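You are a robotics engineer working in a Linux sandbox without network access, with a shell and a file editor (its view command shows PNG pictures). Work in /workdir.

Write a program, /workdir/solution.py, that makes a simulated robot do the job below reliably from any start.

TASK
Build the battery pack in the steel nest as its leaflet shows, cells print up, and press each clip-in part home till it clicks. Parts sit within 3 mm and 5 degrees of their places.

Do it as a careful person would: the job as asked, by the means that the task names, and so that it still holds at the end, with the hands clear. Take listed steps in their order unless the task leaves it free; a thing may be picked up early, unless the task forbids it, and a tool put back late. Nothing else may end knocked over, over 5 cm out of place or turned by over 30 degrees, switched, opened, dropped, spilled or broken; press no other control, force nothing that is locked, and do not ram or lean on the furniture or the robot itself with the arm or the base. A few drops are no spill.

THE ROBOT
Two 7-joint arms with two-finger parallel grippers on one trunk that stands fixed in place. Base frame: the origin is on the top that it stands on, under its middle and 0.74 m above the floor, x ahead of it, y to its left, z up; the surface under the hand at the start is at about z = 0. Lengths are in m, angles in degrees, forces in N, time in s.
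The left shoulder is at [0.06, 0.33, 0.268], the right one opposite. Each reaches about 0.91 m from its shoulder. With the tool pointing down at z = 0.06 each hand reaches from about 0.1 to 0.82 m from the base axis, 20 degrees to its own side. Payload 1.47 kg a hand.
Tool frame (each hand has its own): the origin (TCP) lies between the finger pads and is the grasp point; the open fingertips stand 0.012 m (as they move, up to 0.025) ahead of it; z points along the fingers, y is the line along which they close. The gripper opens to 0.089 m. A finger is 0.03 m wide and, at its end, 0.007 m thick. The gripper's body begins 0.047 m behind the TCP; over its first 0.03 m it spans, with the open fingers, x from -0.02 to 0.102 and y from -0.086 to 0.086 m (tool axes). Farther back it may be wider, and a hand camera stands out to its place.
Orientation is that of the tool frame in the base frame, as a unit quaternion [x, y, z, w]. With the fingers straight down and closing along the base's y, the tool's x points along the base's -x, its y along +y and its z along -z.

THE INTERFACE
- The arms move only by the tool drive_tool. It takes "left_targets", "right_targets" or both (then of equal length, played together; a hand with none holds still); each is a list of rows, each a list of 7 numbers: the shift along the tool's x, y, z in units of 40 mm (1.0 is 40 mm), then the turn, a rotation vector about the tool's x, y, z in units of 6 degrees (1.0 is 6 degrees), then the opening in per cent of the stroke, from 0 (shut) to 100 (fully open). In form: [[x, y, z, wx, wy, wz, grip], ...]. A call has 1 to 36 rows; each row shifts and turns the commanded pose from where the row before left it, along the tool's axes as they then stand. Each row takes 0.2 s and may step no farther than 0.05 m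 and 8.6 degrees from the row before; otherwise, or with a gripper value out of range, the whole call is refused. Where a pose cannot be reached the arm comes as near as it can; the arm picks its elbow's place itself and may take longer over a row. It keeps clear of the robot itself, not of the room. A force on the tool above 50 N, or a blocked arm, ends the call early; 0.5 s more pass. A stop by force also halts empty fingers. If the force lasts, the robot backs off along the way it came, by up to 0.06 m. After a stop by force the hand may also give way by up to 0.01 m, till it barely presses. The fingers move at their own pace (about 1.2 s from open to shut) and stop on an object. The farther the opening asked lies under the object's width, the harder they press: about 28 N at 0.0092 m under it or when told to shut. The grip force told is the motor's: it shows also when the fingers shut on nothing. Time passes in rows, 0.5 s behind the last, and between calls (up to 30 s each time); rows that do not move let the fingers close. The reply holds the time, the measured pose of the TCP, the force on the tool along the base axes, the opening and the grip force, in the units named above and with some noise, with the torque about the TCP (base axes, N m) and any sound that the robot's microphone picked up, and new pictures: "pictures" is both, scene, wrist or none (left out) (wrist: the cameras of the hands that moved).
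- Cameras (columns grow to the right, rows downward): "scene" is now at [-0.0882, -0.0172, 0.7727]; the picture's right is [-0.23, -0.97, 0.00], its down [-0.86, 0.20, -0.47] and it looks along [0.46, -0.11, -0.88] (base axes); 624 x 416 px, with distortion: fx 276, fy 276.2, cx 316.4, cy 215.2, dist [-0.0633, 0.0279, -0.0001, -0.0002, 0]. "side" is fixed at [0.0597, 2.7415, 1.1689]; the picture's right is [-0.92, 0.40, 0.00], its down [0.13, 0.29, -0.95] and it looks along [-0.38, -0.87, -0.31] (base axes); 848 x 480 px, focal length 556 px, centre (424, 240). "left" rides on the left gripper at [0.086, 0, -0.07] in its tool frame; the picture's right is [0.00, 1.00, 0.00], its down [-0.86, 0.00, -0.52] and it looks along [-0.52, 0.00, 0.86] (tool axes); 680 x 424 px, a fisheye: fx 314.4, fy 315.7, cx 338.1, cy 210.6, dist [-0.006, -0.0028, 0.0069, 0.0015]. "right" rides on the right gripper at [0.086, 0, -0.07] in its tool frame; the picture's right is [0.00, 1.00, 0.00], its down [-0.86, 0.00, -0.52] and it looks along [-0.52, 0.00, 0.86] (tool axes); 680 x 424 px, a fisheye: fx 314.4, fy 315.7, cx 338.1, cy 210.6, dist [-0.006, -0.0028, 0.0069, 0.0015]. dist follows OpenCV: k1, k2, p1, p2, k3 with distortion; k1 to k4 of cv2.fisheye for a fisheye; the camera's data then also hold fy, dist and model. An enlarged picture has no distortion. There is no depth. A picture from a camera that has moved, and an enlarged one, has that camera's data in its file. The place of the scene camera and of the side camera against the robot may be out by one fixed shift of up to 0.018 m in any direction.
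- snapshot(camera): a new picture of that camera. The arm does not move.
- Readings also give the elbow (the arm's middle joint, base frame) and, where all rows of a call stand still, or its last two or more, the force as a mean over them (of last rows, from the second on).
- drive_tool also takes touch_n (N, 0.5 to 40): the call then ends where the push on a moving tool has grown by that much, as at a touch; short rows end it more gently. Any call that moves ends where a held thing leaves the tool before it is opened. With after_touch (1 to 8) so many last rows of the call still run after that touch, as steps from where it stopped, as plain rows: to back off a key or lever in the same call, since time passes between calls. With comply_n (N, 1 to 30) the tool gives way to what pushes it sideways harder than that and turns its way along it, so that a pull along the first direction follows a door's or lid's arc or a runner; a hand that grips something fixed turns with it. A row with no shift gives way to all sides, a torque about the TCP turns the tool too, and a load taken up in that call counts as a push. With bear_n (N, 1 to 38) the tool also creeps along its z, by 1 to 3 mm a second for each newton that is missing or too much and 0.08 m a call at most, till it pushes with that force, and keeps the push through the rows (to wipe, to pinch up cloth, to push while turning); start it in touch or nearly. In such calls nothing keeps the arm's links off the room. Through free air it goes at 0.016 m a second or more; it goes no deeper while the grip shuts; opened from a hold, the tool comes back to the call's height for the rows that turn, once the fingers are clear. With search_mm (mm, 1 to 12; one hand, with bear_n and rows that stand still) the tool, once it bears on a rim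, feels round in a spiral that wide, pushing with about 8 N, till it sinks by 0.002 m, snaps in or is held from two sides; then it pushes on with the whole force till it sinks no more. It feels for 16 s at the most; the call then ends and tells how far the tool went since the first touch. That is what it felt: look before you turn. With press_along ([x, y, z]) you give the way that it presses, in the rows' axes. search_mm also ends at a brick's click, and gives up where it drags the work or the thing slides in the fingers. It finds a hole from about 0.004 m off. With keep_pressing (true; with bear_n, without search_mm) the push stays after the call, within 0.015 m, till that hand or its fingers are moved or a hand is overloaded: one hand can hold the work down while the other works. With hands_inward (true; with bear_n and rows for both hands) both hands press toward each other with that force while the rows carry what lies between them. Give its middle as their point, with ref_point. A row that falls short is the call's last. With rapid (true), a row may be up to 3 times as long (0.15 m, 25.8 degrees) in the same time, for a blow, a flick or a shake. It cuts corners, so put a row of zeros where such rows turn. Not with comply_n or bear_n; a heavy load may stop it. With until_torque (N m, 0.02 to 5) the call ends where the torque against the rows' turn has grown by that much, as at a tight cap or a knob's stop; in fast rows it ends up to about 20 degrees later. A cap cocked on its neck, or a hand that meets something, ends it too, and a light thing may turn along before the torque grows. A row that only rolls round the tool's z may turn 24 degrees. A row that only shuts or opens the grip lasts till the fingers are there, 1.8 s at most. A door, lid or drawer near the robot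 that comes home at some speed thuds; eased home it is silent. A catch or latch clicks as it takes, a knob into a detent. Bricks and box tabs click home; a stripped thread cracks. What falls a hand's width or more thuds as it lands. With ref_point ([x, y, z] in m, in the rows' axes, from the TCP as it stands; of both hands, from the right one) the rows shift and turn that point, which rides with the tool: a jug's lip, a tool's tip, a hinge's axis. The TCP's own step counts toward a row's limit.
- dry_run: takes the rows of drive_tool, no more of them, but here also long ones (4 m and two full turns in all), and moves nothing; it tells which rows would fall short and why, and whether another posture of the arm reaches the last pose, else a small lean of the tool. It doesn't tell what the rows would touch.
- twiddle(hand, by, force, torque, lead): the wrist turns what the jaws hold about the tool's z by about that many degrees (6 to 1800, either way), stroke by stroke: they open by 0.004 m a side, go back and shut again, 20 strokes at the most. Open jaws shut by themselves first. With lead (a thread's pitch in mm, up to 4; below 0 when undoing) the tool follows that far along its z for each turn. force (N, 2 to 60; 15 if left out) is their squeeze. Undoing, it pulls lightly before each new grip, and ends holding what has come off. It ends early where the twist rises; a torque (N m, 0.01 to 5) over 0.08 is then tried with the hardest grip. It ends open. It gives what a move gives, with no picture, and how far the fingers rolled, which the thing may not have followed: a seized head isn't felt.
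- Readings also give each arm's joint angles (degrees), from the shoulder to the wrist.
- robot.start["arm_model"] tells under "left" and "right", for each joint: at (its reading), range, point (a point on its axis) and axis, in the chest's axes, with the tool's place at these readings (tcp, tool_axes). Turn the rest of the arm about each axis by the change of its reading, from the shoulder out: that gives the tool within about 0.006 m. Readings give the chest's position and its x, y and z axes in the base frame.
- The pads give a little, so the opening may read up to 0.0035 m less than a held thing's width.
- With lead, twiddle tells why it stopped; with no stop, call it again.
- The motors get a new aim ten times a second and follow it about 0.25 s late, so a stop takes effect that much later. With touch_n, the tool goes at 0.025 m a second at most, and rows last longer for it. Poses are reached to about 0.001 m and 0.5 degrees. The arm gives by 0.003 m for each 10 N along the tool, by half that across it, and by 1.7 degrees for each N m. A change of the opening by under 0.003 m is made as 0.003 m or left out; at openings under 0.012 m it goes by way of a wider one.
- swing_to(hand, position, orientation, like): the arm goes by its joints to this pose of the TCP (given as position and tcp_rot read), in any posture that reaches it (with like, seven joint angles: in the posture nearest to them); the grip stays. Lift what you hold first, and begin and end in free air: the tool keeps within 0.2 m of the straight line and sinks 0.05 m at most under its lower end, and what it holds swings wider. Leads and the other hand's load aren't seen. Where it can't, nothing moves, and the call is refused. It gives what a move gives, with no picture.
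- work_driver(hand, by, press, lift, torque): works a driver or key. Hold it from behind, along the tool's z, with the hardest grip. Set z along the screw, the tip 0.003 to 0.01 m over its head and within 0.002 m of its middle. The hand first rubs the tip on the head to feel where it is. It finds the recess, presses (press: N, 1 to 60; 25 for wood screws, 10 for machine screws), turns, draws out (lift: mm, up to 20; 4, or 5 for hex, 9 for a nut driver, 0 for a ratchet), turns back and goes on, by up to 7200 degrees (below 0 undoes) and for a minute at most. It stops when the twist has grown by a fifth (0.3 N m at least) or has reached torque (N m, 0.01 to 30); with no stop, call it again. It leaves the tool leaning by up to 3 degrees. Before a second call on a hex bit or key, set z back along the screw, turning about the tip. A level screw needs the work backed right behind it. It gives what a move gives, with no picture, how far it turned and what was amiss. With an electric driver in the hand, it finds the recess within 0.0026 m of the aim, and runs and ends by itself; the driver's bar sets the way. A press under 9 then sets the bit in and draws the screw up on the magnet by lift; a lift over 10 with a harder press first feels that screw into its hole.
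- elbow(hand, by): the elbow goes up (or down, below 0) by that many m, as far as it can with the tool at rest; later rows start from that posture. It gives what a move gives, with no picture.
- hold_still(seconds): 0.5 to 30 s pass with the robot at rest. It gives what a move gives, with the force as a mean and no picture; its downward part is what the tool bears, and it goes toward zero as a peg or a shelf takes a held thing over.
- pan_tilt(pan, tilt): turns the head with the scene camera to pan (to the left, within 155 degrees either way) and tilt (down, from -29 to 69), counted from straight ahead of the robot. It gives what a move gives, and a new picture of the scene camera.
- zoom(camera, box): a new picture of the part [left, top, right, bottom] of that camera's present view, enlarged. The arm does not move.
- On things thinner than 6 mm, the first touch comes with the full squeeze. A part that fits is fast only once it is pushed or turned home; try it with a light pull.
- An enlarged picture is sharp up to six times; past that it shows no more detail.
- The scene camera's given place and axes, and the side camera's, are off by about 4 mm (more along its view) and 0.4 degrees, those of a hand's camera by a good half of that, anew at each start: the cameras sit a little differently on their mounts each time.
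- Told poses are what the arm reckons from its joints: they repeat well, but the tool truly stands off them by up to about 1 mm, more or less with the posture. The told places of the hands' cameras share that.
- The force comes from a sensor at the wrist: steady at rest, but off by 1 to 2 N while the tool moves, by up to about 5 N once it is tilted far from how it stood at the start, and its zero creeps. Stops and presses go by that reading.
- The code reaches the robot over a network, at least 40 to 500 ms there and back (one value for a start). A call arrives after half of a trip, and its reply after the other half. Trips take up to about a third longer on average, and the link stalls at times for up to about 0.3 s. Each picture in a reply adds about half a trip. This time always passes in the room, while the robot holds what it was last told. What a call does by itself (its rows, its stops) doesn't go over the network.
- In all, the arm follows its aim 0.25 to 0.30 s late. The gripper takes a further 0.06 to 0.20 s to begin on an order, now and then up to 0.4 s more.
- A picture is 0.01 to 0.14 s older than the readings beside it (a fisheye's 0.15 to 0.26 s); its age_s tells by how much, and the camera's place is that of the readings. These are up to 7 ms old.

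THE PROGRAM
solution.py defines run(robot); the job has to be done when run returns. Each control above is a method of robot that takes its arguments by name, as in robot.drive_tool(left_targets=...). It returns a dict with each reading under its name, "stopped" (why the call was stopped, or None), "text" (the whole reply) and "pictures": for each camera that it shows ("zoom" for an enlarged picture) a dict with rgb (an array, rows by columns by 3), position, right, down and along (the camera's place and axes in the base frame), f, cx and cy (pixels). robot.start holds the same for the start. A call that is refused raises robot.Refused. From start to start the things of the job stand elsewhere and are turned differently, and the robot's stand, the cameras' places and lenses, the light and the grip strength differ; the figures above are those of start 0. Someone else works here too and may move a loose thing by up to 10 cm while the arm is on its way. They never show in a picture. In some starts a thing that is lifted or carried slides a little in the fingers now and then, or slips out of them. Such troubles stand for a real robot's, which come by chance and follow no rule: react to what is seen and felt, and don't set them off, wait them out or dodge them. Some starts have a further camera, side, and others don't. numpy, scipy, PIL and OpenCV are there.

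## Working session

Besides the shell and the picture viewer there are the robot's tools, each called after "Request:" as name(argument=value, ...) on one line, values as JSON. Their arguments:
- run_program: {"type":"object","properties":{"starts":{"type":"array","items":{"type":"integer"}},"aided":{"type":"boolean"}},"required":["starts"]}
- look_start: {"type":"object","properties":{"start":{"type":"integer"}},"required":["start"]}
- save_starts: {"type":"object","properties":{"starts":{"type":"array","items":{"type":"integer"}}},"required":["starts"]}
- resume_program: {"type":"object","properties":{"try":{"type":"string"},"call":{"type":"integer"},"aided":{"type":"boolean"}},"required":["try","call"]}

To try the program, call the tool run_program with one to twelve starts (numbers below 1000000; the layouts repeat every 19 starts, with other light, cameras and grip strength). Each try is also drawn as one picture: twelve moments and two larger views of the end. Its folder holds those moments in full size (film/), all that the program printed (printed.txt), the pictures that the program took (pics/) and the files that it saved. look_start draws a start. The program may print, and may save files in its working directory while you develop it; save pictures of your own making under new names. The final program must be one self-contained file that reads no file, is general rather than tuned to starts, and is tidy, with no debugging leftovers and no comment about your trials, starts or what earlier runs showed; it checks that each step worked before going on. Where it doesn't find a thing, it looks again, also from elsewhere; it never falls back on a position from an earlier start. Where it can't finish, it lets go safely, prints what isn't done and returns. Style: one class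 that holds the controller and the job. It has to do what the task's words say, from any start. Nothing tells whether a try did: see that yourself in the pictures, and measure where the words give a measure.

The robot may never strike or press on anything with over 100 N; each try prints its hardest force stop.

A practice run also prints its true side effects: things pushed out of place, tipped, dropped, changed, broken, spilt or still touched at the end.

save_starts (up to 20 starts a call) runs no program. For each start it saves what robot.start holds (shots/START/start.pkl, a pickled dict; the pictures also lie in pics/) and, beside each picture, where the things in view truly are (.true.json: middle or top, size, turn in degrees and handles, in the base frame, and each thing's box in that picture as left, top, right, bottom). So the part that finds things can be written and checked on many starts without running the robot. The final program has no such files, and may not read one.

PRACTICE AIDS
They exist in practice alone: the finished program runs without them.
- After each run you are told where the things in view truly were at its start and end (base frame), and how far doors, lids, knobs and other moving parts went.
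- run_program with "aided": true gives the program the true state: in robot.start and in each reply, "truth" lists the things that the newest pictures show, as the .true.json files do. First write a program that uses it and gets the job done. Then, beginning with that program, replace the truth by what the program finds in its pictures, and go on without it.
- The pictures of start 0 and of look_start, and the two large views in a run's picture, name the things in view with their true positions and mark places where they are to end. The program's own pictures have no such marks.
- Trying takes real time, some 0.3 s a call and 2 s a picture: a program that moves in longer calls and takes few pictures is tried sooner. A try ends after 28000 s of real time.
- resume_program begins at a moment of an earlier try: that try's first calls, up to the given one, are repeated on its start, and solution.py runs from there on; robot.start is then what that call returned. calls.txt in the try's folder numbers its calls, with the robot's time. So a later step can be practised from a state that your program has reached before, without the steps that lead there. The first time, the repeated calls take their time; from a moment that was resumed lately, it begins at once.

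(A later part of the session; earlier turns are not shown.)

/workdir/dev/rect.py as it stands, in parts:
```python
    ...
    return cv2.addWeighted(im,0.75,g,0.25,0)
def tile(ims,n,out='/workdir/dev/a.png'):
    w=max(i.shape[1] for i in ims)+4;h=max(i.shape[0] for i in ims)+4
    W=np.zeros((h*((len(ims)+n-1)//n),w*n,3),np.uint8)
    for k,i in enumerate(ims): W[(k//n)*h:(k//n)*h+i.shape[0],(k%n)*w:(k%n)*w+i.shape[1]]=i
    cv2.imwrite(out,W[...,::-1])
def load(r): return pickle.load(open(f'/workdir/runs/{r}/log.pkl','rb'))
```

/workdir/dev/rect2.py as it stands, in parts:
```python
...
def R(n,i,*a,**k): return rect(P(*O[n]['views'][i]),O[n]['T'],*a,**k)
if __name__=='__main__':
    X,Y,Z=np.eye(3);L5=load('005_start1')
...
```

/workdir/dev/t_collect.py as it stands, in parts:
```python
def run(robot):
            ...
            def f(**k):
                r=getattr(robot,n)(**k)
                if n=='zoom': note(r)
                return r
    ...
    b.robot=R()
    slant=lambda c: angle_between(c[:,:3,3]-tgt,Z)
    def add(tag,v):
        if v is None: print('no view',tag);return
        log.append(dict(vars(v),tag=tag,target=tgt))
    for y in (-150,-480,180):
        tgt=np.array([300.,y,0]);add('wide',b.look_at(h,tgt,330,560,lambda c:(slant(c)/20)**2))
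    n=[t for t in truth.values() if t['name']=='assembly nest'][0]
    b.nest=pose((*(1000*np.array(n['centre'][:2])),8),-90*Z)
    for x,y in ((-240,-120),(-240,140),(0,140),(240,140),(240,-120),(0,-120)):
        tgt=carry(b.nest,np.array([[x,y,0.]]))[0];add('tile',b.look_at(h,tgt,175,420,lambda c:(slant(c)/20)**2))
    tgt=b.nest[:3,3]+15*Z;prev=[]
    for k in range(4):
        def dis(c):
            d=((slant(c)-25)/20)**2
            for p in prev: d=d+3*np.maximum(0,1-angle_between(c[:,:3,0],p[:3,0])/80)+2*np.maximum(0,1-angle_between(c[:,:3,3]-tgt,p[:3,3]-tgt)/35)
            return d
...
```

Request:
run_program(starts=[19,28], aided=true)

```text
start 19: the program ran to its end; ended at 207 s after 138 calls; force stops 0; side effects: none; picture: runs/009_start19/film.png
truly, at the start (base frame, m): pack chassis middle [0.26, 0.115, 0.023], turned -90.0 degrees; pack cell middle [0.242, -0.384, 0.009], turned -169.0 degrees; spacer pad middle [0.379, -0.159, 0.01], turned -165.0 degrees; pack cell middle [0.299, -0.241, 0.013], turned -90.0 degrees; protection board middle [0.447, -0.24, 0.021], turned -90.0 degrees; tab bridge middle [0.127, -0.209, 0.005], turned 111.0 degrees; terminal block middle [0.324, -0.327, 0.014], turned 154.0 degrees; fuse middle [0.411, -0.355, 0.011], turned -96.0 degrees; pack cover middle [0.437, 0.092, 0.023], turned 149.0 degrees; terminal cap middle [0.447, -0.315, 0.014], turned 17.0 degrees; pack leaflet middle [0.643, -0.128, 0.133], turned -86.0 degrees; pack kit board middle [0.335, -0.08, 0.008], turned -90.0 degrees; assembly nest middle [0.27, -0.08, 0.018], turned -90.0 degrees; work t-shirt middle [0.134, -0.544, 0.046], its own corners (two of the hem, then the upper outer ends) [[0.092, -0.641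, 0.002], [0.11, -0.61, 0.002], [0.173, -0.641, 0.031], [0.16, -0.639, 0.004]], the middle of its top edge [0.156, -0.485, 0.079], 12% lying open; new anvil middle [0.365, 0.25, 0.019], turned -90.0 degrees; anvil holder middle [0.365, 0.25, 0.005], turned -90.0 degrees
truly, at the end (base frame, m): pack chassis middle [0.26, 0.115, 0.023], turned -90.0 degrees; pack cell middle [0.242, -0.384, 0.009], turned -169.0 degrees; spacer pad middle [0.379, -0.159, 0.01], turned -165.0 degrees; pack cell middle [0.299, -0.241, 0.013], turned -90.0 degrees; protection board middle [0.447, -0.24, 0.021], turned -90.0 degrees; tab bridge middle [0.127, -0.209, 0.005], turned 111.0 degrees; terminal block middle [0.324, -0.327, 0.014], turned 154.0 degrees; fuse middle [0.411, -0.355, 0.011], turned -96.0 degrees; pack cover middle [0.437, 0.092, 0.023], turned 149.0 degrees; terminal cap middle [0.447, -0.315, 0.014], turned 17.0 degrees; work t-shirt middle [0.134, -0.544, 0.046], its own corners (two of the hem, then the upper outer ends) [[0.092, -0.641, 0.002], [0.11, -0.61, 0.002], [0.173, -0.641, 0.031], [0.16, -0.639, 0.004]], the middle of its top edge [0.156, -0.485, 0.079], 12% lying open; assembly nest middle [0.27, -0.08, 0.018], turned -90.0 degrees; pack kit board middle [0.335, -0.08, 0.008], turned -90.0 degrees; stop bar middle [0.293, 0.4, 0.096], turned -90.0 degrees; upper die shoe middle [0.287, 0.4, 0.073], turned -90.0 degrees; knurled nut middle [0.242, 0.4, 0.055], turned -90.0 degrees
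10 parts 33 views 186 s

start 28: the program crashed; ended at 29 s after 14 calls; force stops 0; side effects: none; picture: runs/009_start28/film.png
truly, at the start (base frame, m): pack chassis middle [0.26, -0.136, 0.023], turned -74.0 degrees; pack cell middle [0.046, -0.575, 0.005], turned -12.0 degrees; spacer pad middle [0.362, -0.578, 0.016], turned 1.0 degrees; pack cell middle [0.299, -0.541, 0.013], turned -90.0 degrees; protection board middle [0.447, -0.54, 0.021], turned -90.0 degrees; tab bridge middle [0.031, -0.445, 0.005], turned -16.0 degrees; terminal block middle [0.394, -0.674, 0.006], turned 171.0 degrees; fuse middle [0.338, -0.651, 0.011], turned 6.0 degrees; pack cover middle [0.443, -0.365, 0.023], turned -120.0 degrees; terminal cap middle [0.473, -0.691, 0.006], turned -84.0 degrees; new anvil middle [0.365, -0.05, 0.019], turned -90.0 degrees; die leaflet middle [0.604, 0.1, 0.133], turned -90.0 degrees; anvil holder middle [0.365, -0.05, 0.005], turned -90.0 degrees; stop bar middle [0.293, 0.1, 0.096], turned -90.0 degrees; upper die shoe middle [0.287, 0.1, 0.073], turned -90.0 degrees; keeper plate middle [0.26, 0.1, 0.044], turned -90.0 degrees
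truly, at the end (base frame, m): pack chassis middle [0.26, -0.136, 0.023], turned -74.0 degrees; pack cell middle [0.046, -0.575, 0.005], turned -12.0 degrees; spacer pad middle [0.362, -0.578, 0.016], turned 1.0 degrees; pack cell middle [0.299, -0.541, 0.013], turned -90.0 degrees; protection board middle [0.447, -0.54, 0.021], turned -90.0 degrees; pack cover middle [0.443, -0.365, 0.023], turned -120.0 degrees; terminal cap middle [0.473, -0.691, 0.006], turned -84.0 degrees; stop bar middle [0.293, 0.1, 0.096], turned -90.0 degrees; upper die shoe middle [0.287, 0.1, 0.073], turned -90.0 degrees; knurled nut middle [0.242, 0.1, 0.055], turned -90.0 degrees; keeper plate middle [0.26, 0.1, 0.044], turned -90.0 degrees
Traceback (most recent call last):
  File "solution.py", line 576, in run
    n=[t for t in truth.values() if t['name']=='assembly nest'][0]
      ~~~~~~~~~~~~~~~~~~~~~~~~~~~~~~~~~~~~~~~~~~~~~~~~~~~~~~~~~^^^
IndexError: list index out of range
```

```bash
cd /workdir; ls runs; tail -n 20 runs/009*/printed.txt runs/010*/printed.txt
```

```text
002_start0
003_start0
004_start0
005_start1
006_start0
007_start0
008_start0
009_start19
009_start28
==> runs/009_start19/printed.txt <==
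10 parts 33 views 186 s

==> runs/009_start28/printed.txt <==
Traceback (most recent call last):
  File "solution.py", line 576, in run
    n=[t for t in truth.values() if t['name']=='assembly nest'][0]
      ~~~~~~~~~~~~~~~~~~~~~~~~~~~~~~~~~~~~~~~~~~~~~~~~~~~~~~~~~^^^
IndexError: list index out of rangetail: cannot open 'runs/010*/printed.txt' for reading: No such file or directory
```

```bash
cd /workdir; cat > dev/ml.py <<'EOF'
import sys,pickle,numpy as np,cv2
def tile(ims,n,name='/workdir/dev/a.png'):
    w=max(i.shape[1] for i in ims); h=max(i.shape[0] for i in ims)
    W=np.zeros((h*((len(ims)+n-1)//n),w*n,3),np.uint8)
    for k,i in enumerate(ims): W[(k//n)*h:(k//n)*h+i.shape[0],(k%n)*w:(k%n)*w+i.shape[1]]=i
    cv2.imwrite(name,W[...,::-1])
def label(im,t):
    im=np.ascontiguousarray(im);cv2.putText(im,t,(4,14),0,0.45,(0,0,0),3);cv2.putText(im,t,(4,14),0,0.45,(255,255,0),1);return im
if __name__=='__main__':
    log=pickle.load(open(sys.argv[1]+'/log.pkl','rb'))['log']
    idx=eval(sys.argv[2]); n=int(sys.argv[3]); sc=float(sys.argv[4])
    tile([label(cv2.resize(log[i]['rgb'],None,fx=sc,fy=sc,interpolation=cv2.INTER_AREA),f"{i} {log[i]['tag']} f{log[i]['f']:.0f} {log[i]['rgb'].shape[:2]}") for i in idx],n)
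EOF
python3 dev/ml.py runs/009_start19 "range(33)" 7 0.4
```

```text
(no output)
```

View /workdir/dev/a.png

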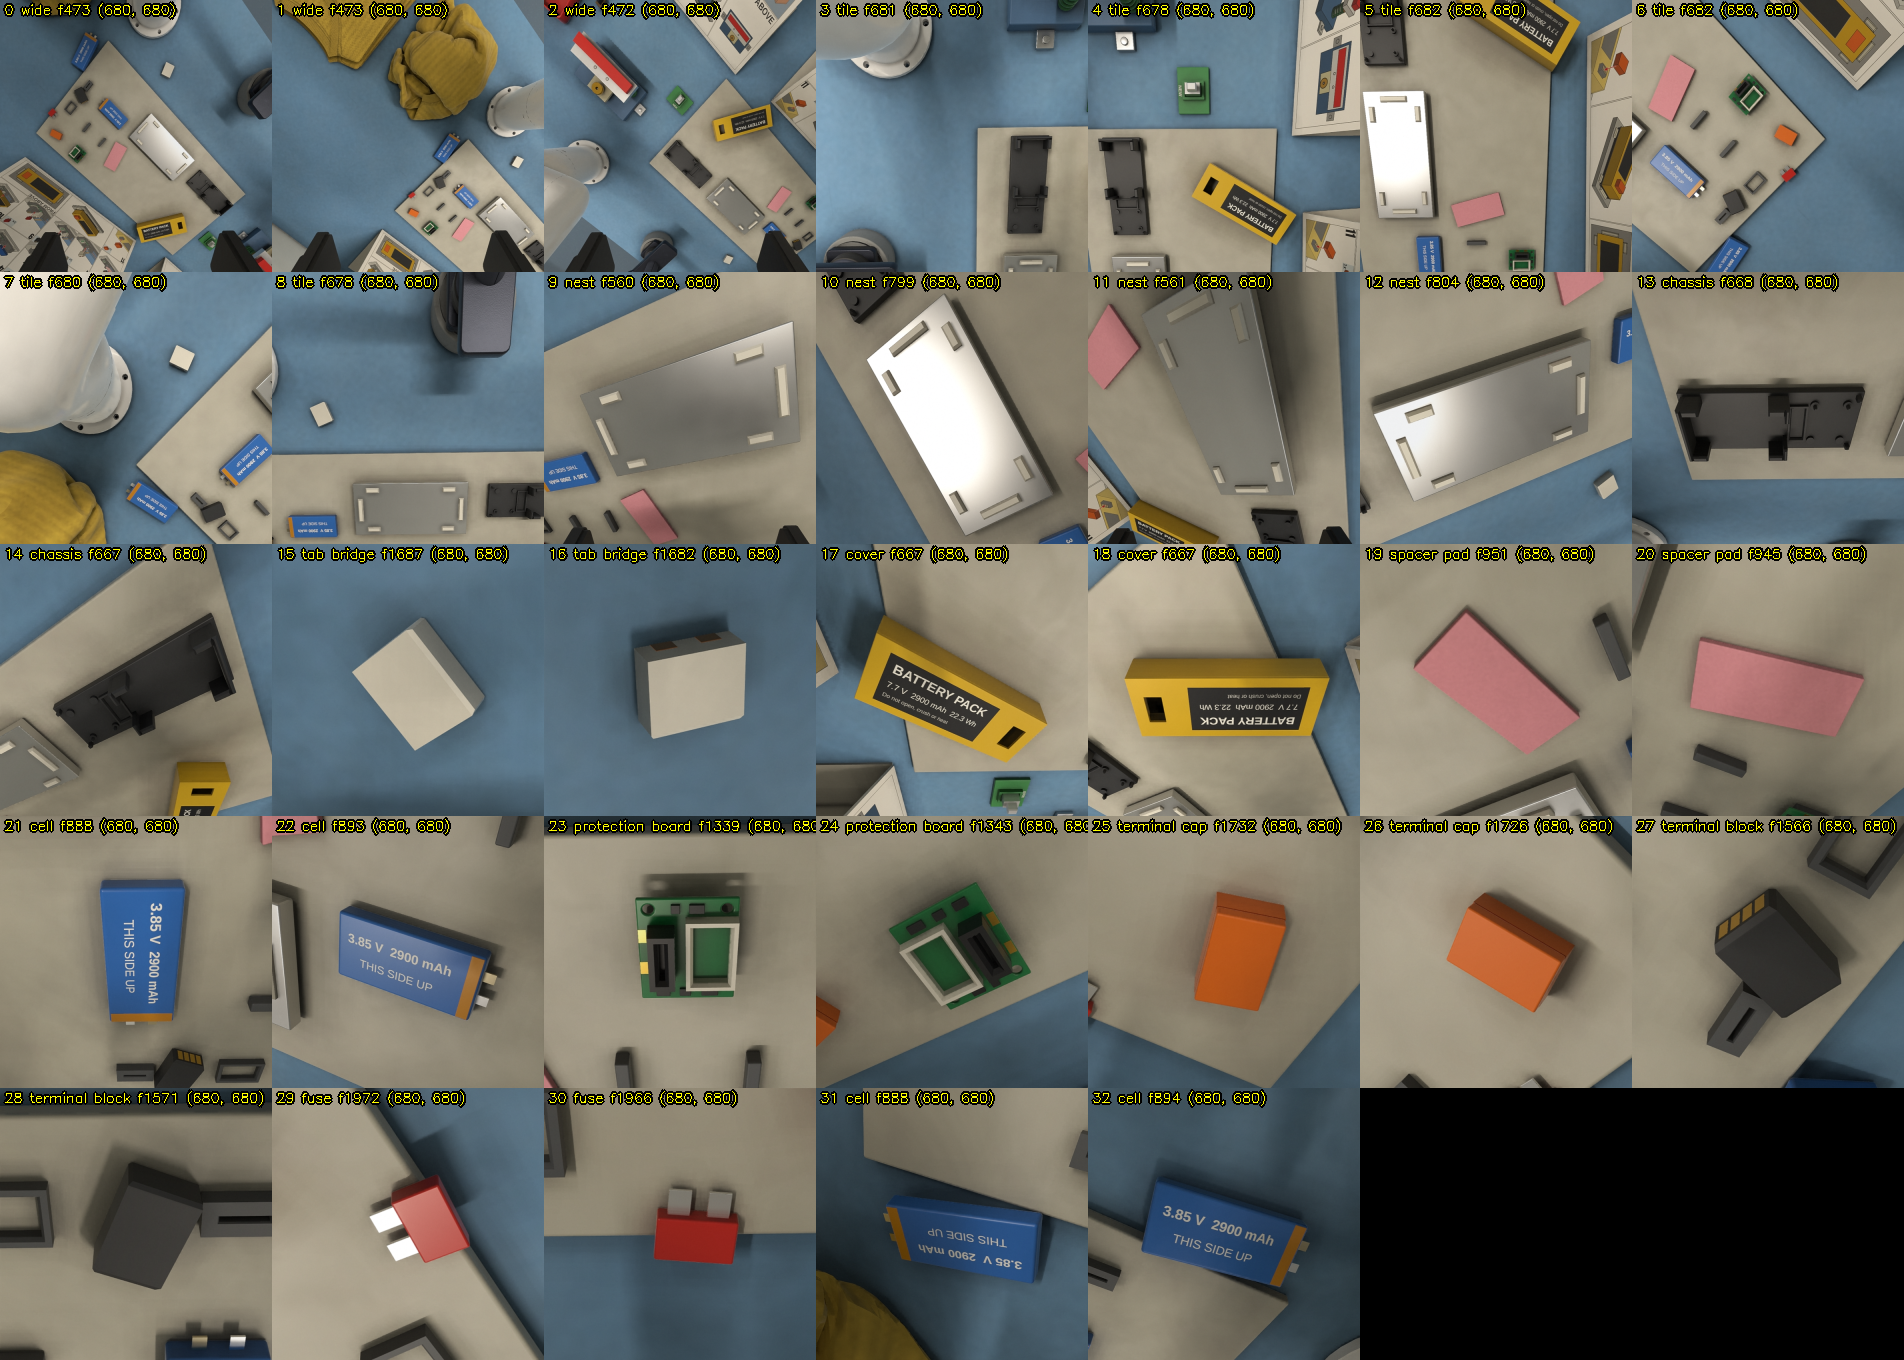

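```bash
cd /workdir; python3 - <<'EOF'
s=open('dev/t_collect.py').read()
s=s.replace("""t['name']=='assembly nest'][0]""","""t['name']=='protection board'][0]""").replace("(*(1000*np.array(n['centre'][:2])),8)","(*(1000*np.array(n['centre'][:2])-[177,-160]),8)")
open('dev/t_collect.py','w').write(s)
EOF
cat dev/src/{00,10,20,30,40,50}*.py > solution.py; echo >> solution.py; cat dev/t_collect.py >> solution.py
```

```text
(no output)
```

Request:
run_program(starts=[20,21,23,24,25,27,28,30,31,33,36,37], aided=true)

```text
start 20: the program ran to its end; ended at 197 s after 138 calls; force stops 0; side effects: none; picture: runs/010_start20/film.png
truly, at the start (base frame, m): pack chassis middle [0.217, 0.191, 0.023], turned -117.0 degrees; pack cell middle [0.143, -0.141, 0.005], turned -84.0 degrees; spacer pad middle [0.384, -0.214, 0.018], turned -84.0 degrees; pack cell middle [0.299, -0.241, 0.013], turned -90.0 degrees; protection board middle [0.447, -0.24, 0.021], turned -90.0 degrees; tab bridge middle [0.245, -0.277, 0.013], turned -71.0 degrees; terminal block middle [0.388, -0.368, 0.012], turned -90.0 degrees; fuse middle [0.346, -0.305, 0.011], turned 43.0 degrees; pack cover middle [0.451, 0.055, 0.023], turned 80.0 degrees; terminal cap middle [0.5, -0.35, 0.01], turned 121.0 degrees; pack leaflet middle [0.648, -0.05, 0.133], turned -88.0 degrees; work t-shirt middle [0.134, -0.544, 0.046], its own corners (two of the hem, then the upper outer ends) [[0.092, -0.641, 0.002], [0.11, -0.61, 0.002], [0.173, -0.641, 0.031], [0.16, -0.639, 0.004]], the middle of its top edge [0.156, -0.485, 0.079], 12% lying open; folded work t-shirt middle [0.124, -0.829, 0.029], turned -89.0 degrees; new anvil middle [0.365, 0.25, 0.019], turned -90.0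 degrees; pack kit board middle [0.335, -0.08, 0.008], turned -90.0 degrees; folded work t-shirt middle [0.141, -0.824, 0.009], turned -91.0 degrees
truly, at the end (base frame, m): pack chassis middle [0.217, 0.191, 0.023], turned -117.0 degrees; pack cell middle [0.143, -0.141, 0.005], turned -84.0 degrees; spacer pad middle [0.384, -0.214, 0.018], turned -84.0 degrees; pack cell middle [0.299, -0.241, 0.013], turned -90.0 degrees; protection board middle [0.447, -0.24, 0.021], turned -90.0 degrees; tab bridge middle [0.245, -0.277, 0.013], turned -71.0 degrees; terminal block middle [0.388, -0.368, 0.012], turned -90.0 degrees; fuse middle [0.346, -0.305, 0.011], turned 43.0 degrees; pack cover middle [0.451, 0.055, 0.023], turned 80.0 degrees; terminal cap middle [0.5, -0.35, 0.01], turned 121.0 degrees; pack kit board middle [0.335, -0.08, 0.008], turned -90.0 degrees; assembly nest middle [0.27, -0.08, 0.018], turned -90.0 degrees; work t-shirt middle [0.134, -0.544, 0.046], its own corners (two of the hem, then the upper outer ends) [[0.092, -0.641, 0.002], [0.11, -0.61, 0.002], [0.173, -0.641, 0.031], [0.16, -0.639, 0.004]], the middle of its top edge [0.156, -0.485, 0.079], 12% lying open; pack leaflet middle [0.648, -0.05, 0.133], turned -88.0 degrees; stop bar middle [0.293, 0.4, 0.096], turned -90.0 degrees; upper die shoe middle [0.287, 0.4, 0.073], turned -90.0 degrees
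10 parts 33 views 238 s

start 21: the program ran to its end; ended at 209 s after 134 calls; force stops 0; side effects: none; picture: runs/010_start21/film.png
truly, at the start (base frame, m): pack chassis middle [0.239, 0.192, 0.023], turned 119.0 degrees; pack cell middle [0.111, -0.16, 0.005], turned 85.0 degrees; spacer pad middle [0.452, -0.081, 0.01], turned 10.0 degrees; pack cell middle [0.299, -0.241, 0.013], turned -90.0 degrees; protection board middle [0.447, -0.24, 0.021], turned -90.0 degrees; tab bridge middle [0.246, -0.348, 0.013], turned -129.0 degrees; terminal block middle [0.48, -0.329, 0.014], turned -4.0 degrees; fuse middle [0.203, -0.11, 0.011], turned 167.0 degrees; pack cover middle [0.451, 0.104, 0.023], turned -90.0 degrees; terminal cap middle [0.44, -0.33, 0.014], turned -90.0 degrees; pack leaflet middle [0.646, -0.163, 0.133], turned -92.0 degrees; pack kit board middle [0.335, -0.08, 0.008], turned -90.0 degrees; new anvil middle [0.365, 0.25, 0.019], turned -90.0 degrees; assembly nest middle [0.27, -0.08, 0.018], turned -90.0 degrees; anvil holder middle [0.365, 0.25, 0.005], turned -90.0 degrees; stop bar middle [0.293, 0.4, 0.096], turned -90.0 degrees
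truly, at the end (base frame, m): pack chassis middle [0.239, 0.192, 0.023], turned 119.0 degrees; pack cell middle [0.111, -0.16, 0.005], turned 85.0 degrees; spacer pad middle [0.452, -0.081, 0.01], turned 10.0 degrees; pack cell middle [0.299, -0.241, 0.013], turned -90.0 degrees; protection board middle [0.447, -0.24, 0.021], turned -90.0 degrees; tab bridge middle [0.246, -0.348, 0.013], turned -129.0 degrees; terminal block middle [0.48, -0.329, 0.014], turned -4.0 degrees; fuse middle [0.203, -0.11, 0.011], turned 167.0 degrees; pack cover middle [0.451, 0.104, 0.023], turned -90.0 degrees; terminal cap middle [0.44, -0.33, 0.014], turned -90.0 degrees; assembly nest middle [0.27, -0.08, 0.018], turned -90.0 degrees; pack kit board middle [0.335, -0.08, 0.008], turned -90.0 degrees; work t-shirt middle [0.134, -0.544, 0.046], its own corners (two of the hem, then the upper outer ends) [[0.092, -0.641, 0.002], [0.11, -0.61, 0.002], [0.174, -0.641, 0.031], [0.16, -0.639, 0.004]], the middle of its top edge [0.156, -0.485, 0.079], 12% lying open; pack leaflet middle [0.646, -0.163, 0.133], turned -92.0 degrees; stop bar middle [0.293, 0.4, 0.096], turned -90.0 degrees; upper die shoe middle [0.287, 0.4, 0.073], turned -90.0 degrees
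10 parts 33 views 236 s

start 23: the program ran to its end; ended at 208 s after 141 calls; force stops 0; side effects: none; picture: runs/010_start23/film.png
truly, at the start (base frame, m): pack chassis middle [0.175, 0.112, 0.022], turned -45.0 degrees; pack cell middle [0.159, -0.115, 0.01], turned 160.0 degrees; spacer pad middle [0.448, -0.074, 0.01], turned -79.0 degrees; pack cell middle [0.299, -0.241, 0.013], turned -90.0 degrees; protection board middle [0.447, -0.24, 0.021], turned -90.0 degrees; tab bridge middle [0.224, -0.244, 0.013], turned -141.0 degrees; terminal block middle [0.367, -0.33, 0.025], turned -90.0 degrees; fuse middle [0.496, -0.322, 0.003], turned 86.0 degrees; pack cover middle [0.382, 0.068, 0.023], turned 165.0 degrees; terminal cap middle [0.419, -0.337, 0.014], turned 25.0 degrees; pack kit board middle [0.335, -0.08, 0.008], turned -90.0 degrees; pack leaflet middle [0.628, -0.153, 0.133], turned -89.0 degrees; assembly nest middle [0.27, -0.08, 0.018], turned -90.0 degrees; new anvil middle [0.365, 0.25, 0.019], turned -90.0 degrees; anvil holder middle [0.365, 0.25, 0.005], turned -90.0 degrees; die leaflet middle [0.604, 0.4, 0.133], turned -90.0 degrees
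truly, at the end (base frame, m): pack chassis middle [0.175, 0.112, 0.022], turned -45.0 degrees; pack cell middle [0.159, -0.115, 0.01], turned 160.0 degrees; spacer pad middle [0.448, -0.074, 0.01], turned -79.0 degrees; pack cell middle [0.299, -0.241, 0.013], turned -90.0 degrees; protection board middle [0.447, -0.24, 0.021], turned -90.0 degrees; tab bridge middle [0.224, -0.244, 0.013], turned -141.0 degrees; terminal block middle [0.367, -0.33, 0.025], turned -90.0 degrees; fuse middle [0.496, -0.322, 0.003], turned 86.0 degrees; pack cover middle [0.382, 0.068, 0.023], turned 165.0 degrees; terminal cap middle [0.419, -0.337, 0.014], turned 25.0 degrees; pack kit board middle [0.335, -0.08, 0.008], turned -90.0 degrees; assembly nest middle [0.27, -0.08, 0.018], turned -90.0 degrees; pack leaflet middle [0.628, -0.153, 0.133], turned -89.0 degrees; work t-shirt middle [0.134, -0.544, 0.046], its own corners (two of the hem, then the upper outer ends) [[0.092, -0.641, 0.002], [0.11, -0.61, 0.002], [0.174, -0.641, 0.031], [0.16, -0.639, 0.004]], the middle of its top edge [0.156, -0.485, 0.079], 12% lying open; stop bar middle [0.293, 0.4, 0.096], turned -90.0 degrees; upper die shoe middle [0.287, 0.4, 0.073], turned -90.0 degrees
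10 parts 33 views 247 s

start 24: the program ran to its end; ended at 218 s after 134 calls; force stops 0; side effects: none; picture: runs/010_start24/film.png
truly, at the start (base frame, m): pack chassis middle [0.207, -0.088, 0.023], turned 46.0 degrees; pack cell middle [0.171, -0.458, 0.011], turned -168.0 degrees; spacer pad middle [0.404, -0.217, 0.01], turned 93.0 degrees; pack cell middle [0.299, -0.441, 0.013], turned -90.0 degrees; protection board middle [0.447, -0.44, 0.021], turned -90.0 degrees; tab bridge middle [0.073, -0.489, 0.005], turned 173.0 degrees; terminal block middle [0.371, -0.565, 0.012], turned -90.0 degrees; fuse middle [0.304, -0.547, 0.011], turned -96.0 degrees; pack cover middle [0.385, -0.071, 0.023], turned -23.0 degrees; terminal cap middle [0.496, -0.526, 0.01], turned 152.0 degrees; pack leaflet middle [0.62, -0.25, 0.133], turned -89.0 degrees; work t-shirt middle [0.134, -0.744, 0.046], its own corners (two of the hem, then the upper outer ends) [[0.092, -0.841, 0.002], [0.11, -0.81, 0.002], [0.174, -0.841, 0.031], [0.16, -0.839, 0.004]], the middle of its top edge [0.156, -0.685, 0.079], 12% lying open; new anvil middle [0.365, 0.05, 0.019], turned -90.0 degrees; anvil holder middle [0.365, 0.05, 0.005], turned -90.0 degrees; die leaflet middle [0.604, 0.2, 0.133], turned -90.0 degrees; pack kit board middle [0.335, -0.28, 0.008], turned -90.0 degrees
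truly, at the end (base frame, m): pack chassis middle [0.207, -0.088, 0.023], turned 46.0 degrees; pack cell middle [0.171, -0.458, 0.011], turned -168.0 degrees; spacer pad middle [0.404, -0.217, 0.01], turned 93.0 degrees; pack cell middle [0.299, -0.441, 0.013], turned -90.0 degrees; protection board middle [0.447, -0.44, 0.021], turned -90.0 degrees; tab bridge middle [0.073, -0.489, 0.005], turned 173.0 degrees; terminal block middle [0.371, -0.565, 0.012], turned -90.0 degrees; fuse middle [0.304, -0.547, 0.011], turned -96.0 degrees; pack cover middle [0.385, -0.071, 0.023], turned -23.0 degrees; terminal cap middle [0.496, -0.526, 0.01], turned 152.0 degrees; work t-shirt middle [0.134, -0.744, 0.046], its own corners (two of the hem, then the upper outer ends) [[0.092, -0.841, 0.002], [0.11, -0.81, 0.002], [0.174, -0.841, 0.031], [0.16, -0.839, 0.004]], the middle of its top edge [0.156, -0.685, 0.079], 12% lying open; assembly nest middle [0.27, -0.28, 0.018], turned -90.0 degrees; pack kit board middle [0.335, -0.28, 0.008], turned -90.0 degrees
10 parts 33 views 250 s

start 25: the program ran to its end; ended at 194 s after 137 calls; force stops 0; side effects: none; picture: runs/010_start25/film.png
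truly, at the start (base frame, m): pack chassis middle [0.164, 0.087, 0.023], turned 77.0 degrees; pack cell middle [0.165, -0.26, 0.013], turned -15.0 degrees; spacer pad middle [0.38, -0.221, 0.01], turned 89.0 degrees; pack cell middle [0.296, -0.426, 0.01], turned -170.0 degrees; protection board middle [0.397, -0.29, 0.021], turned -90.0 degrees; tab bridge middle [0.14, -0.392, 0.013], turned 168.0 degrees; terminal block middle [0.38, -0.421, 0.011], turned -90.0 degrees; fuse middle [0.278, -0.371, 0.011], turned -142.0 degrees; pack cover middle [0.332, -0.017, 0.023], turned -91.0 degrees; terminal cap middle [0.427, -0.417, 0.011], turned -40.0 degrees; pack leaflet middle [0.582, -0.202, 0.133], turned -87.0 degrees; pack kit board middle [0.285, -0.13, 0.008], turned -90.0 degrees; work t-shirt middle [0.084, -0.594, 0.046], its own corners (two of the hem, then the upper outer ends) [[0.042, -0.691, 0.002], [0.06, -0.66, 0.002], [0.124, -0.691, 0.031], [0.11, -0.689, 0.004]], the middle of its top edge [0.106, -0.535, 0.079], 12% lying open; assembly nest middle [0.22, -0.13, 0.018], turned -90.0 degrees; new anvil middle [0.315, 0.2, 0.019], turned -90.0 degrees; anvil holder middle [0.315, 0.2, 0.005], turned -90.0 degrees
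truly, at the end (base frame, m): pack chassis middle [0.164, 0.087, 0.023], turned 77.0 degrees; pack cell middle [0.165, -0.26, 0.013], turned -15.0 degrees; spacer pad middle [0.38, -0.221, 0.01], turned 89.0 degrees; pack cell middle [0.296, -0.426, 0.01], turned -170.0 degrees; protection board middle [0.397, -0.29, 0.021], turned -90.0 degrees; tab bridge middle [0.14, -0.392, 0.013], turned 168.0 degrees; terminal block middle [0.38, -0.421, 0.011], turned -90.0 degrees; fuse middle [0.278, -0.371, 0.011], turned -142.0 degrees; pack cover middle [0.332, -0.017, 0.023], turned -91.0 degrees; terminal cap middle [0.427, -0.417, 0.011], turned -40.0 degrees; work t-shirt middle [0.084, -0.594, 0.046], its own corners (two of the hem, then the upper outer ends) [[0.042, -0.691, 0.002], [0.06, -0.66, 0.002], [0.124, -0.691, 0.031], [0.11, -0.689, 0.004]], the middle of its top edge [0.106, -0.535, 0.079], 12% lying open; assembly nest middle [0.22, -0.13, 0.018], turned -90.0 degrees; pack kit board middle [0.285, -0.13, 0.008], turned -90.0 degrees; pack leaflet middle [0.582, -0.202, 0.133], turned -87.0 degrees; burnt anvil middle [0.335, 0.47, 0.014], turned -90.0 degrees; stop bar middle [0.243, 0.35, 0.096], turned -90.0 degrees
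10 parts 33 views 232 s

start 27: the program ran to its end; ended at 197 s after 142 calls; force stops 0; side effects: none; picture: runs/010_start27/film.png
truly, at the start (base frame, m): pack chassis middle [0.279, 0.216, 0.022], turned 118.0 degrees; pack cell middle [0.02, -0.196, 0.005], turned -86.0 degrees; spacer pad middle [0.403, -0.12, 0.01], turned 152.0 degrees; pack cell middle [0.299, -0.241, 0.013], turned -90.0 degrees; protection board middle [0.447, -0.24, 0.021], turned -90.0 degrees; tab bridge middle [0.094, -0.121, 0.005], turned 172.0 degrees; terminal block middle [0.331, -0.349, 0.014], turned -134.0 degrees; fuse middle [0.385, -0.359, 0.011], turned -105.0 degrees; pack cover middle [0.419, 0.088, 0.023], turned -114.0 degrees; terminal cap middle [0.427, -0.308, 0.014], turned -54.0 degrees; pack leaflet middle [0.618, -0.178, 0.133], turned -88.0 degrees; pack kit board middle [0.335, -0.08, 0.008], turned -90.0 degrees; new anvil middle [0.365, 0.25, 0.019], turned -90.0 degrees; assembly nest middle [0.27, -0.08, 0.018], turned -90.0 degrees; anvil holder middle [0.365, 0.25, 0.005], turned -90.0 degrees; stop bar middle [0.293, 0.4, 0.096], turned -90.0 degrees
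truly, at the end (base frame, m): pack chassis middle [0.279, 0.216, 0.022], turned 118.0 degrees; pack cell middle [0.02, -0.196, 0.005], turned -86.0 degrees; spacer pad middle [0.403, -0.12, 0.01], turned 152.0 degrees; pack cell middle [0.299, -0.241, 0.013], turned -90.0 degrees; protection board middle [0.447, -0.24, 0.021], turned -90.0 degrees; tab bridge middle [0.094, -0.121, 0.005], turned 172.0 degrees; terminal block middle [0.331, -0.349, 0.014], turned -134.0 degrees; fuse middle [0.385, -0.359, 0.011], turned -105.0 degrees; pack cover middle [0.419, 0.088, 0.023], turned -114.0 degrees; terminal cap middle [0.427, -0.308, 0.014], turned -54.0 degrees; pack leaflet middle [0.618, -0.178, 0.133], turned -88.0 degrees; work t-shirt middle [0.134, -0.544, 0.046], its own corners (two of the hem, then the upper outer ends) [[0.092, -0.641, 0.002], [0.11, -0.61, 0.002], [0.174, -0.641, 0.031], [0.16, -0.639, 0.004]], the middle of its top edge [0.156, -0.485, 0.079], 12% lying open; pack kit board middle [0.335, -0.08, 0.008], turned -90.0 degrees; assembly nest middle [0.27, -0.08, 0.018], turned -90.0 degrees; stop bar middle [0.293, 0.4, 0.096], turned -90.0 degrees; upper die shoe middle [0.287, 0.4, 0.073], turned -90.0 degrees
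10 parts 33 views 220 s

start 28: the program ran to its end; ended at 201 s after 135 calls; force stops 0; side effects: none; picture: runs/010_start28/film.png
truly, at the start (base frame, m): pack chassis middle [0.26, -0.136, 0.023], turned -74.0 degrees; pack cell middle [0.046, -0.575, 0.005], turned -12.0 degrees; spacer pad middle [0.362, -0.578, 0.016], turned 1.0 degrees; pack cell middle [0.299, -0.541, 0.013], turned -90.0 degrees; protection board middle [0.447, -0.54, 0.021], turned -90.0 degrees; tab bridge middle [0.031, -0.445, 0.005], turned -16.0 degrees; terminal block middle [0.394, -0.674, 0.006], turned 171.0 degrees; fuse middle [0.338, -0.651, 0.011], turned 6.0 degrees; pack cover middle [0.443, -0.365, 0.023], turned -120.0 degrees; terminal cap middle [0.473, -0.691, 0.006], turned -84.0 degrees; new anvil middle [0.365, -0.05, 0.019], turned -90.0 degrees; die leaflet middle [0.604, 0.1, 0.133], turned -90.0 degrees; anvil holder middle [0.365, -0.05, 0.005], turned -90.0 degrees; stop bar middle [0.293, 0.1, 0.096], turned -90.0 degrees; upper die shoe middle [0.287, 0.1, 0.073], turned -90.0 degrees; keeper plate middle [0.26, 0.1, 0.044], turned -90.0 degrees
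truly, at the end (base frame, m): pack chassis middle [0.26, -0.136, 0.023], turned -74.0 degrees; pack cell middle [0.046, -0.575, 0.005], turned -12.0 degrees; spacer pad middle [0.362, -0.578, 0.016], turned 1.0 degrees; pack cell middle [0.299, -0.541, 0.013], turned -90.0 degrees; protection board middle [0.447, -0.54, 0.021], turned -90.0 degrees; tab bridge middle [0.031, -0.445, 0.005], turned -16.0 degrees; pack cover middle [0.443, -0.365, 0.023], turned -120.0 degrees; terminal cap middle [0.473, -0.691, 0.006], turned -84.0 degrees; assembly nest middle [0.27, -0.38, 0.018], turned -90.0 degrees; pack kit board middle [0.335, -0.38, 0.008], turned -90.0 degrees; work t-shirt middle [0.134, -0.844, 0.046], its own corners (two of the hem, then the upper outer ends) [[0.092, -0.941, 0.002], [0.11, -0.91, 0.002], [0.173, -0.941, 0.031], [0.16, -0.939, 0.004]], the middle of its top edge [0.156, -0.785, 0.079], 12% lying open
10 parts 33 views 225 s

start 30: the program ran to its end; ended at 207 s after 134 calls; force stops 0; side effects: none; picture: runs/010_start30/film.png
truly, at the start (base frame, m): pack chassis middle [0.175, 0.036, 0.022], turned 12.0 degrees; pack cell middle [0.213, -0.339, 0.013], turned 85.0 degrees; spacer pad middle [0.416, -0.087, 0.01], turned -168.0 degrees; pack cell middle [0.301, -0.276, 0.013], turned 40.0 degrees; protection board middle [0.447, -0.29, 0.021], turned -90.0 degrees; tab bridge middle [0.129, -0.225, 0.005], turned 174.0 degrees; terminal block middle [0.367, -0.38, 0.025], turned -90.0 degrees; fuse middle [0.493, -0.391, 0.007], turned -25.0 degrees; pack cover middle [0.369, 0.094, 0.023], turned 83.0 degrees; terminal cap middle [0.457, -0.416, 0.011], turned 34.0 degrees; new anvil middle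 [0.365, 0.2, 0.019], turned -90.0 degrees; anvil holder middle [0.365, 0.2, 0.005], turned -90.0 degrees; pack leaflet middle [0.657, -0.123, 0.133], turned -86.0 degrees; pack kit board middle [0.335, -0.13, 0.008], turned -90.0 degrees; assembly nest middle [0.27, -0.13, 0.018], turned -90.0 degrees; stop bar middle [0.293, 0.35, 0.096], turned -90.0 degrees
truly, at the end (base frame, m): pack chassis middle [0.175, 0.036, 0.022], turned 12.0 degrees; pack cell middle [0.213, -0.339, 0.013], turned 85.0 degrees; spacer pad middle [0.416, -0.087, 0.01], turned -168.0 degrees; pack cell middle [0.301, -0.276, 0.013], turned 40.0 degrees; protection board middle [0.447, -0.29, 0.021], turned -90.0 degrees; tab bridge middle [0.129, -0.225, 0.005], turned 174.0 degrees; terminal block middle [0.367, -0.38, 0.025], turned -90.0 degrees; fuse middle [0.493, -0.391, 0.007], turned -25.0 degrees; pack cover middle [0.369, 0.094, 0.023], turned 83.0 degrees; terminal cap middle [0.457, -0.416, 0.011], turned 34.0 degrees; pack kit board middle [0.335, -0.13, 0.008], turned -90.0 degrees; pack leaflet middle [0.657, -0.123, 0.133], turned -86.0 degrees; assembly nest middle [0.27, -0.13, 0.018], turned -90.0 degrees; work t-shirt middle [0.134, -0.594, 0.046], its own corners (two of the hem, then the upper outer ends) [[0.092, -0.691, 0.002], [0.11, -0.66, 0.002], [0.173, -0.691, 0.031], [0.16, -0.689, 0.004]], the middle of its top edge [0.156, -0.535, 0.079], 12% lying open
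10 parts 33 views 233 s

start 31: the program ran to its end; ended at 214 s after 135 calls; force stops 0; side effects: none; picture: runs/010_start31/film.png
truly, at the start (base frame, m): pack chassis middle [0.233, 0.085, 0.023], turned -4.0 degrees; pack cell middle [0.149, -0.25, 0.009], turned 139.0 degrees; spacer pad middle [0.457, -0.054, 0.01], turned -7.0 degrees; pack cell middle [0.299, -0.241, 0.013], turned -90.0 degrees; protection board middle [0.447, -0.24, 0.021], turned -90.0 degrees; tab bridge middle [0.172, -0.368, 0.009], turned -109.0 degrees; terminal block middle [0.304, -0.368, 0.011], turned -90.0 degrees; fuse middle [0.384, -0.352, 0.011], turned -30.0 degrees; pack cover middle [0.413, 0.105, 0.023], turned -13.0 degrees; terminal cap middle [0.496, -0.357, 0.01], turned -134.0 degrees; pack kit board middle [0.335, -0.08, 0.008], turned -90.0 degrees; assembly nest middle [0.27, -0.08, 0.018], turned -90.0 degrees; new anvil middle [0.365, 0.25, 0.019], turned -90.0 degrees; anvil holder middle [0.365, 0.25, 0.005], turned -90.0 degrees; pack leaflet middle [0.659, -0.152, 0.133], turned -87.0 degrees; stop bar middle [0.293, 0.4, 0.096], turned -90.0 degrees
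truly, at the end (base frame, m): pack chassis middle [0.233, 0.085, 0.023], turned -4.0 degrees; pack cell middle [0.149, -0.25, 0.009], turned 139.0 degrees; spacer pad middle [0.457, -0.054, 0.01], turned -7.0 degrees; pack cell middle [0.299, -0.241, 0.013], turned -90.0 degrees; protection board middle [0.447, -0.24, 0.021], turned -90.0 degrees; tab bridge middle [0.172, -0.368, 0.009], turned -109.0 degrees; terminal block middle [0.304, -0.368, 0.011], turned -90.0 degrees; fuse middle [0.384, -0.352, 0.011], turned -30.0 degrees; pack cover middle [0.413, 0.105, 0.023], turned -13.0 degrees; terminal cap middle [0.496, -0.357, 0.01], turned -134.0 degrees; work t-shirt middle [0.134, -0.544, 0.046], its own corners (two of the hem, then the upper outer ends) [[0.092, -0.641, 0.002], [0.11, -0.61, 0.002], [0.174, -0.641, 0.031], [0.16, -0.639, 0.004]], the middle of its top edge [0.156, -0.485, 0.079], 12% lying open; assembly nest middle [0.27, -0.08, 0.018], turned -90.0 degrees; pack kit board middle [0.335, -0.08, 0.008], turned -90.0 degrees; stop bar middle [0.293, 0.4, 0.096], turned -90.0 degrees; upper die shoe middle [0.287, 0.4, 0.073], turned -90.0 degrees; knurled nut middle [0.242, 0.4, 0.055], turned -90.0 degrees
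10 parts 33 views 238 s

start 33: the program ran to its end; ended at 257 s after 137 calls; force stops 0; side effects: none; picture: runs/010_start33/film.png
truly, at the start (base frame, m): pack chassis middle [0.263, 0.21, 0.022], turned 52.0 degrees; pack cell middle [0.185, -0.233, 0.013], turned 37.0 degrees; spacer pad middle [0.395, -0.143, 0.01], turned 78.0 degrees; pack cell middle [0.299, -0.241, 0.013], turned -90.0 degrees; protection board middle [0.447, -0.24, 0.021], turned -90.0 degrees; tab bridge middle [0.199, -0.401, 0.005], turned 153.0 degrees; terminal block middle [0.328, -0.332, 0.014], turned -156.0 degrees; fuse middle [0.351, -0.365, 0.007], turned -90.0 degrees; pack cover middle [0.405, 0.009, 0.023], turned 62.0 degrees; terminal cap middle [0.475, -0.342, 0.014], turned 21.0 degrees; pack kit board middle [0.335, -0.08, 0.008], turned -90.0 degrees; assembly nest middle [0.27, -0.08, 0.018], turned -90.0 degrees; new anvil middle [0.365, 0.25, 0.019], turned -90.0 degrees; anvil holder middle [0.365, 0.25, 0.005], turned -90.0 degrees; pack leaflet middle [0.65, -0.11, 0.133], turned -83.0 degrees; stop bar middle [0.293, 0.4, 0.096], turned -90.0 degrees
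truly, at the end (base frame, m): pack chassis middle [0.263, 0.21, 0.022], turned 52.0 degrees; pack cell middle [0.185, -0.233, 0.013], turned 37.0 degrees; spacer pad middle [0.395, -0.143, 0.01], turned 78.0 degrees; pack cell middle [0.299, -0.241, 0.013], turned -90.0 degrees; protection board middle [0.447, -0.24, 0.021], turned -90.0 degrees; tab bridge middle [0.199, -0.401, 0.005], turned 153.0 degrees; terminal block middle [0.328, -0.332, 0.014], turned -156.0 degrees; fuse middle [0.351, -0.365, 0.007], turned -90.0 degrees; pack cover middle [0.405, 0.009, 0.023], turned 62.0 degrees; terminal cap middle [0.475, -0.342, 0.014], turned 21.0 degrees; work t-shirt middle [0.134, -0.544, 0.046], its own corners (two of the hem, then the upper outer ends) [[0.092, -0.641, 0.002], [0.11, -0.61, 0.002], [0.174, -0.641, 0.031], [0.16, -0.639, 0.004]], the middle of its top edge [0.156, -0.485, 0.079], 12% lying open; assembly nest middle [0.27, -0.08, 0.018], turned -90.0 degrees; pack kit board middle [0.335, -0.08, 0.008], turned -90.0 degrees; stop bar middle [0.293, 0.4, 0.096], turned -90.0 degrees; upper die shoe middle [0.287, 0.4, 0.073], turned -90.0 degrees; knurled nut middle [0.242, 0.4, 0.055], turned -90.0 degrees
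10 parts 33 views 282 s

start 36: the program ran to its end; ended at 178 s after 140 calls; force stops 0; side effects: none; picture: runs/010_start36/film.png
truly, at the start (base frame, m): pack chassis middle [0.177, -0.005, 0.022], turned 33.0 degrees; pack cell middle [0.108, -0.468, 0.005], turned -131.0 degrees; spacer pad middle [0.433, -0.265, 0.01], turned 46.0 degrees; pack cell middle [0.299, -0.341, 0.013], turned -90.0 degrees; protection board middle [0.447, -0.34, 0.021], turned -90.0 degrees; tab bridge middle [0.062, -0.221, 0.005], turned 30.0 degrees; terminal block middle [0.313, -0.406, 0.014], turned -156.0 degrees; fuse middle [0.399, -0.463, 0.009], turned -90.0 degrees; pack cover middle [0.34, 0.025, 0.023], turned -90.0 degrees; terminal cap middle [0.34, -0.469, 0.011], turned -117.0 degrees; pack leaflet middle [0.626, -0.201, 0.133], turned -93.0 degrees; new anvil middle [0.365, 0.15, 0.019], turned -90.0 degrees; anvil holder middle [0.365, 0.15, 0.005], turned -90.0 degrees; work t-shirt middle [0.134, -0.644, 0.046], its own corners (two of the hem, then the upper outer ends) [[0.092, -0.741, 0.002], [0.11, -0.71, 0.002], [0.174, -0.741, 0.031], [0.16, -0.739, 0.004]], the middle of its top edge [0.156, -0.585, 0.079], 12% lying open; pack kit board middle [0.335, -0.18, 0.008], turned -90.0 degrees; assembly nest middle [0.27, -0.18, 0.018], turned -90.0 degrees
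truly, at the end (base frame, m): pack chassis middle [0.177, -0.005, 0.022], turned 33.0 degrees; pack cell middle [0.108, -0.468, 0.005], turned -131.0 degrees; spacer pad middle [0.433, -0.265, 0.01], turned 46.0 degrees; pack cell middle [0.299, -0.341, 0.013], turned -90.0 degrees; protection board middle [0.447, -0.34, 0.021], turned -90.0 degrees; tab bridge middle [0.062, -0.221, 0.005], turned 30.0 degrees; terminal block middle [0.313, -0.406, 0.014], turned -156.0 degrees; fuse middle [0.399, -0.463, 0.009], turned -90.0 degrees; pack cover middle [0.34, 0.025, 0.023], turned -90.0 degrees; terminal cap middle [0.34, -0.469, 0.011], turned -117.0 degrees; work t-shirt middle [0.134, -0.644, 0.046], its own corners (two of the hem, then the upper outer ends) [[0.092, -0.741, 0.002], [0.11, -0.71, 0.002], [0.174, -0.741, 0.031], [0.16, -0.739, 0.004]], the middle of its top edge [0.156, -0.585, 0.079], 12% lying open; assembly nest middle [0.27, -0.18, 0.018], turned -90.0 degrees; pack kit board middle [0.335, -0.18, 0.008], turned -90.0 degrees
10 parts 33 views 214 s

start 37: the program ran to its end; ended at 188 s after 135 calls; force stops 0; side effects: none; picture: runs/010_start37/film.png
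truly, at the start (base frame, m): pack chassis middle [0.293, -0.074, 0.023], turned 9.0 degrees; pack cell middle [0.197, -0.456, 0.013], turned -57.0 degrees; spacer pad middle [0.431, -0.149, 0.01], turned 161.0 degrees; pack cell middle [0.299, -0.441, 0.013], turned -90.0 degrees; protection board middle [0.447, -0.44, 0.021], turned -90.0 degrees; tab bridge middle [0.062, -0.479, 0.005], turned 96.0 degrees; terminal block middle [0.178, -0.304, 0.011], turned -179.0 degrees; fuse middle [0.326, -0.56, 0.011], turned -109.0 degrees; pack cover middle [0.404, -0.31, 0.023], turned 49.0 degrees; terminal cap middle [0.418, -0.556, 0.014], turned -44.0 degrees; new anvil middle [0.365, 0.05, 0.019], turned -90.0 degrees; anvil holder middle [0.365, 0.05, 0.005], turned -90.0 degrees; work t-shirt middle [0.134, -0.744, 0.046], its own corners (two of the hem, then the upper outer ends) [[0.092, -0.841, 0.002], [0.11, -0.81, 0.002], [0.173, -0.841, 0.031], [0.16, -0.839, 0.004]], the middle of its top edge [0.156, -0.685, 0.079], 12% lying open; pack leaflet middle [0.61, -0.283, 0.133], turned -91.0 degrees; die leaflet middle [0.604, 0.2, 0.133], turned -90.0 degrees; stop bar middle [0.293, 0.2, 0.096], turned -90.0 degrees
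truly, at the end (base frame, m): pack chassis middle [0.293, -0.074, 0.023], turned 9.0 degrees; pack cell middle [0.197, -0.456, 0.013], turned -57.0 degrees; spacer pad middle [0.431, -0.149, 0.01], turned 161.0 degrees; pack cell middle [0.299, -0.441, 0.013], turned -90.0 degrees; protection board middle [0.447, -0.44, 0.021], turned -90.0 degrees; tab bridge middle [0.062, -0.479, 0.005], turned 96.0 degrees; terminal block middle [0.178, -0.304, 0.011], turned -179.0 degrees; pack cover middle [0.404, -0.31, 0.023], turned 49.0 degrees; terminal cap middle [0.418, -0.556, 0.014], turned -44.0 degrees; assembly nest middle [0.27, -0.28, 0.018], turned -90.0 degrees; work t-shirt middle [0.134, -0.744, 0.046], its own corners (two of the hem, then the upper outer ends) [[0.092, -0.841, 0.002], [0.11, -0.81, 0.002], [0.173, -0.841, 0.031], [0.16, -0.839, 0.004]], the middle of its top edge [0.156, -0.685, 0.079], 12% lying open; pack kit board middle [0.335, -0.28, 0.008], turned -90.0 degrees
10 parts 33 views 231 s
```

```bash
cd /workdir; tail -qn 3 runs/010*/printed.txt; df -h /workdir | tail -1
```

```text
10 parts 33 views 238 s
10 parts 33 views 236 s
10 parts 33 views 247 s
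10 parts 33 views 250 s
10 parts 33 views 232 s
10 parts 33 views 220 s
10 parts 33 views 225 s
10 parts 33 views 233 s
10 parts 33 views 238 s
10 parts 33 views 282 s
10 parts 33 views 214 s
10 parts 33 views 231 s
/dev/vda        252G  2.6G   79G   4% /
```

```bash
cd /workdir; cat > dev/data.py <<'EOF'
import sys,pickle,glob,numpy as np,cv2
sys.path.insert(0,'/workdir/dev')
from ml import tile,label
from types import SimpleNamespace as Record
RUNS=sorted(glob.glob('/workdir/runs/009_start19')+glob.glob('/workdir/runs/010_start*'))
def load(run):
    d=pickle.load(open(run+'/log.pkl','rb'));d['views']=[Record(**{**e,'cache':{}}) for e in d['log']];del d['log'];return d
def source(*nums):
    return ''.join(open(f).read() for f in sorted(glob.glob('/workdir/dev/src/*.py')) if not nums or f.split('/')[-1][:2] in nums)
EOF
python3 - <<'EOF'
import sys;sys.path.insert(0,'dev')
from data import *
ims=[]
for r in RUNS:
    v=load(r)['views'][6];ims.append(label(cv2.resize(v.rgb,None,fx=.55,fy=.55,interpolation=cv2.INTER_AREA),r[-7:]))
tile(ims,5)
EOF
```

```text
(no output)
```

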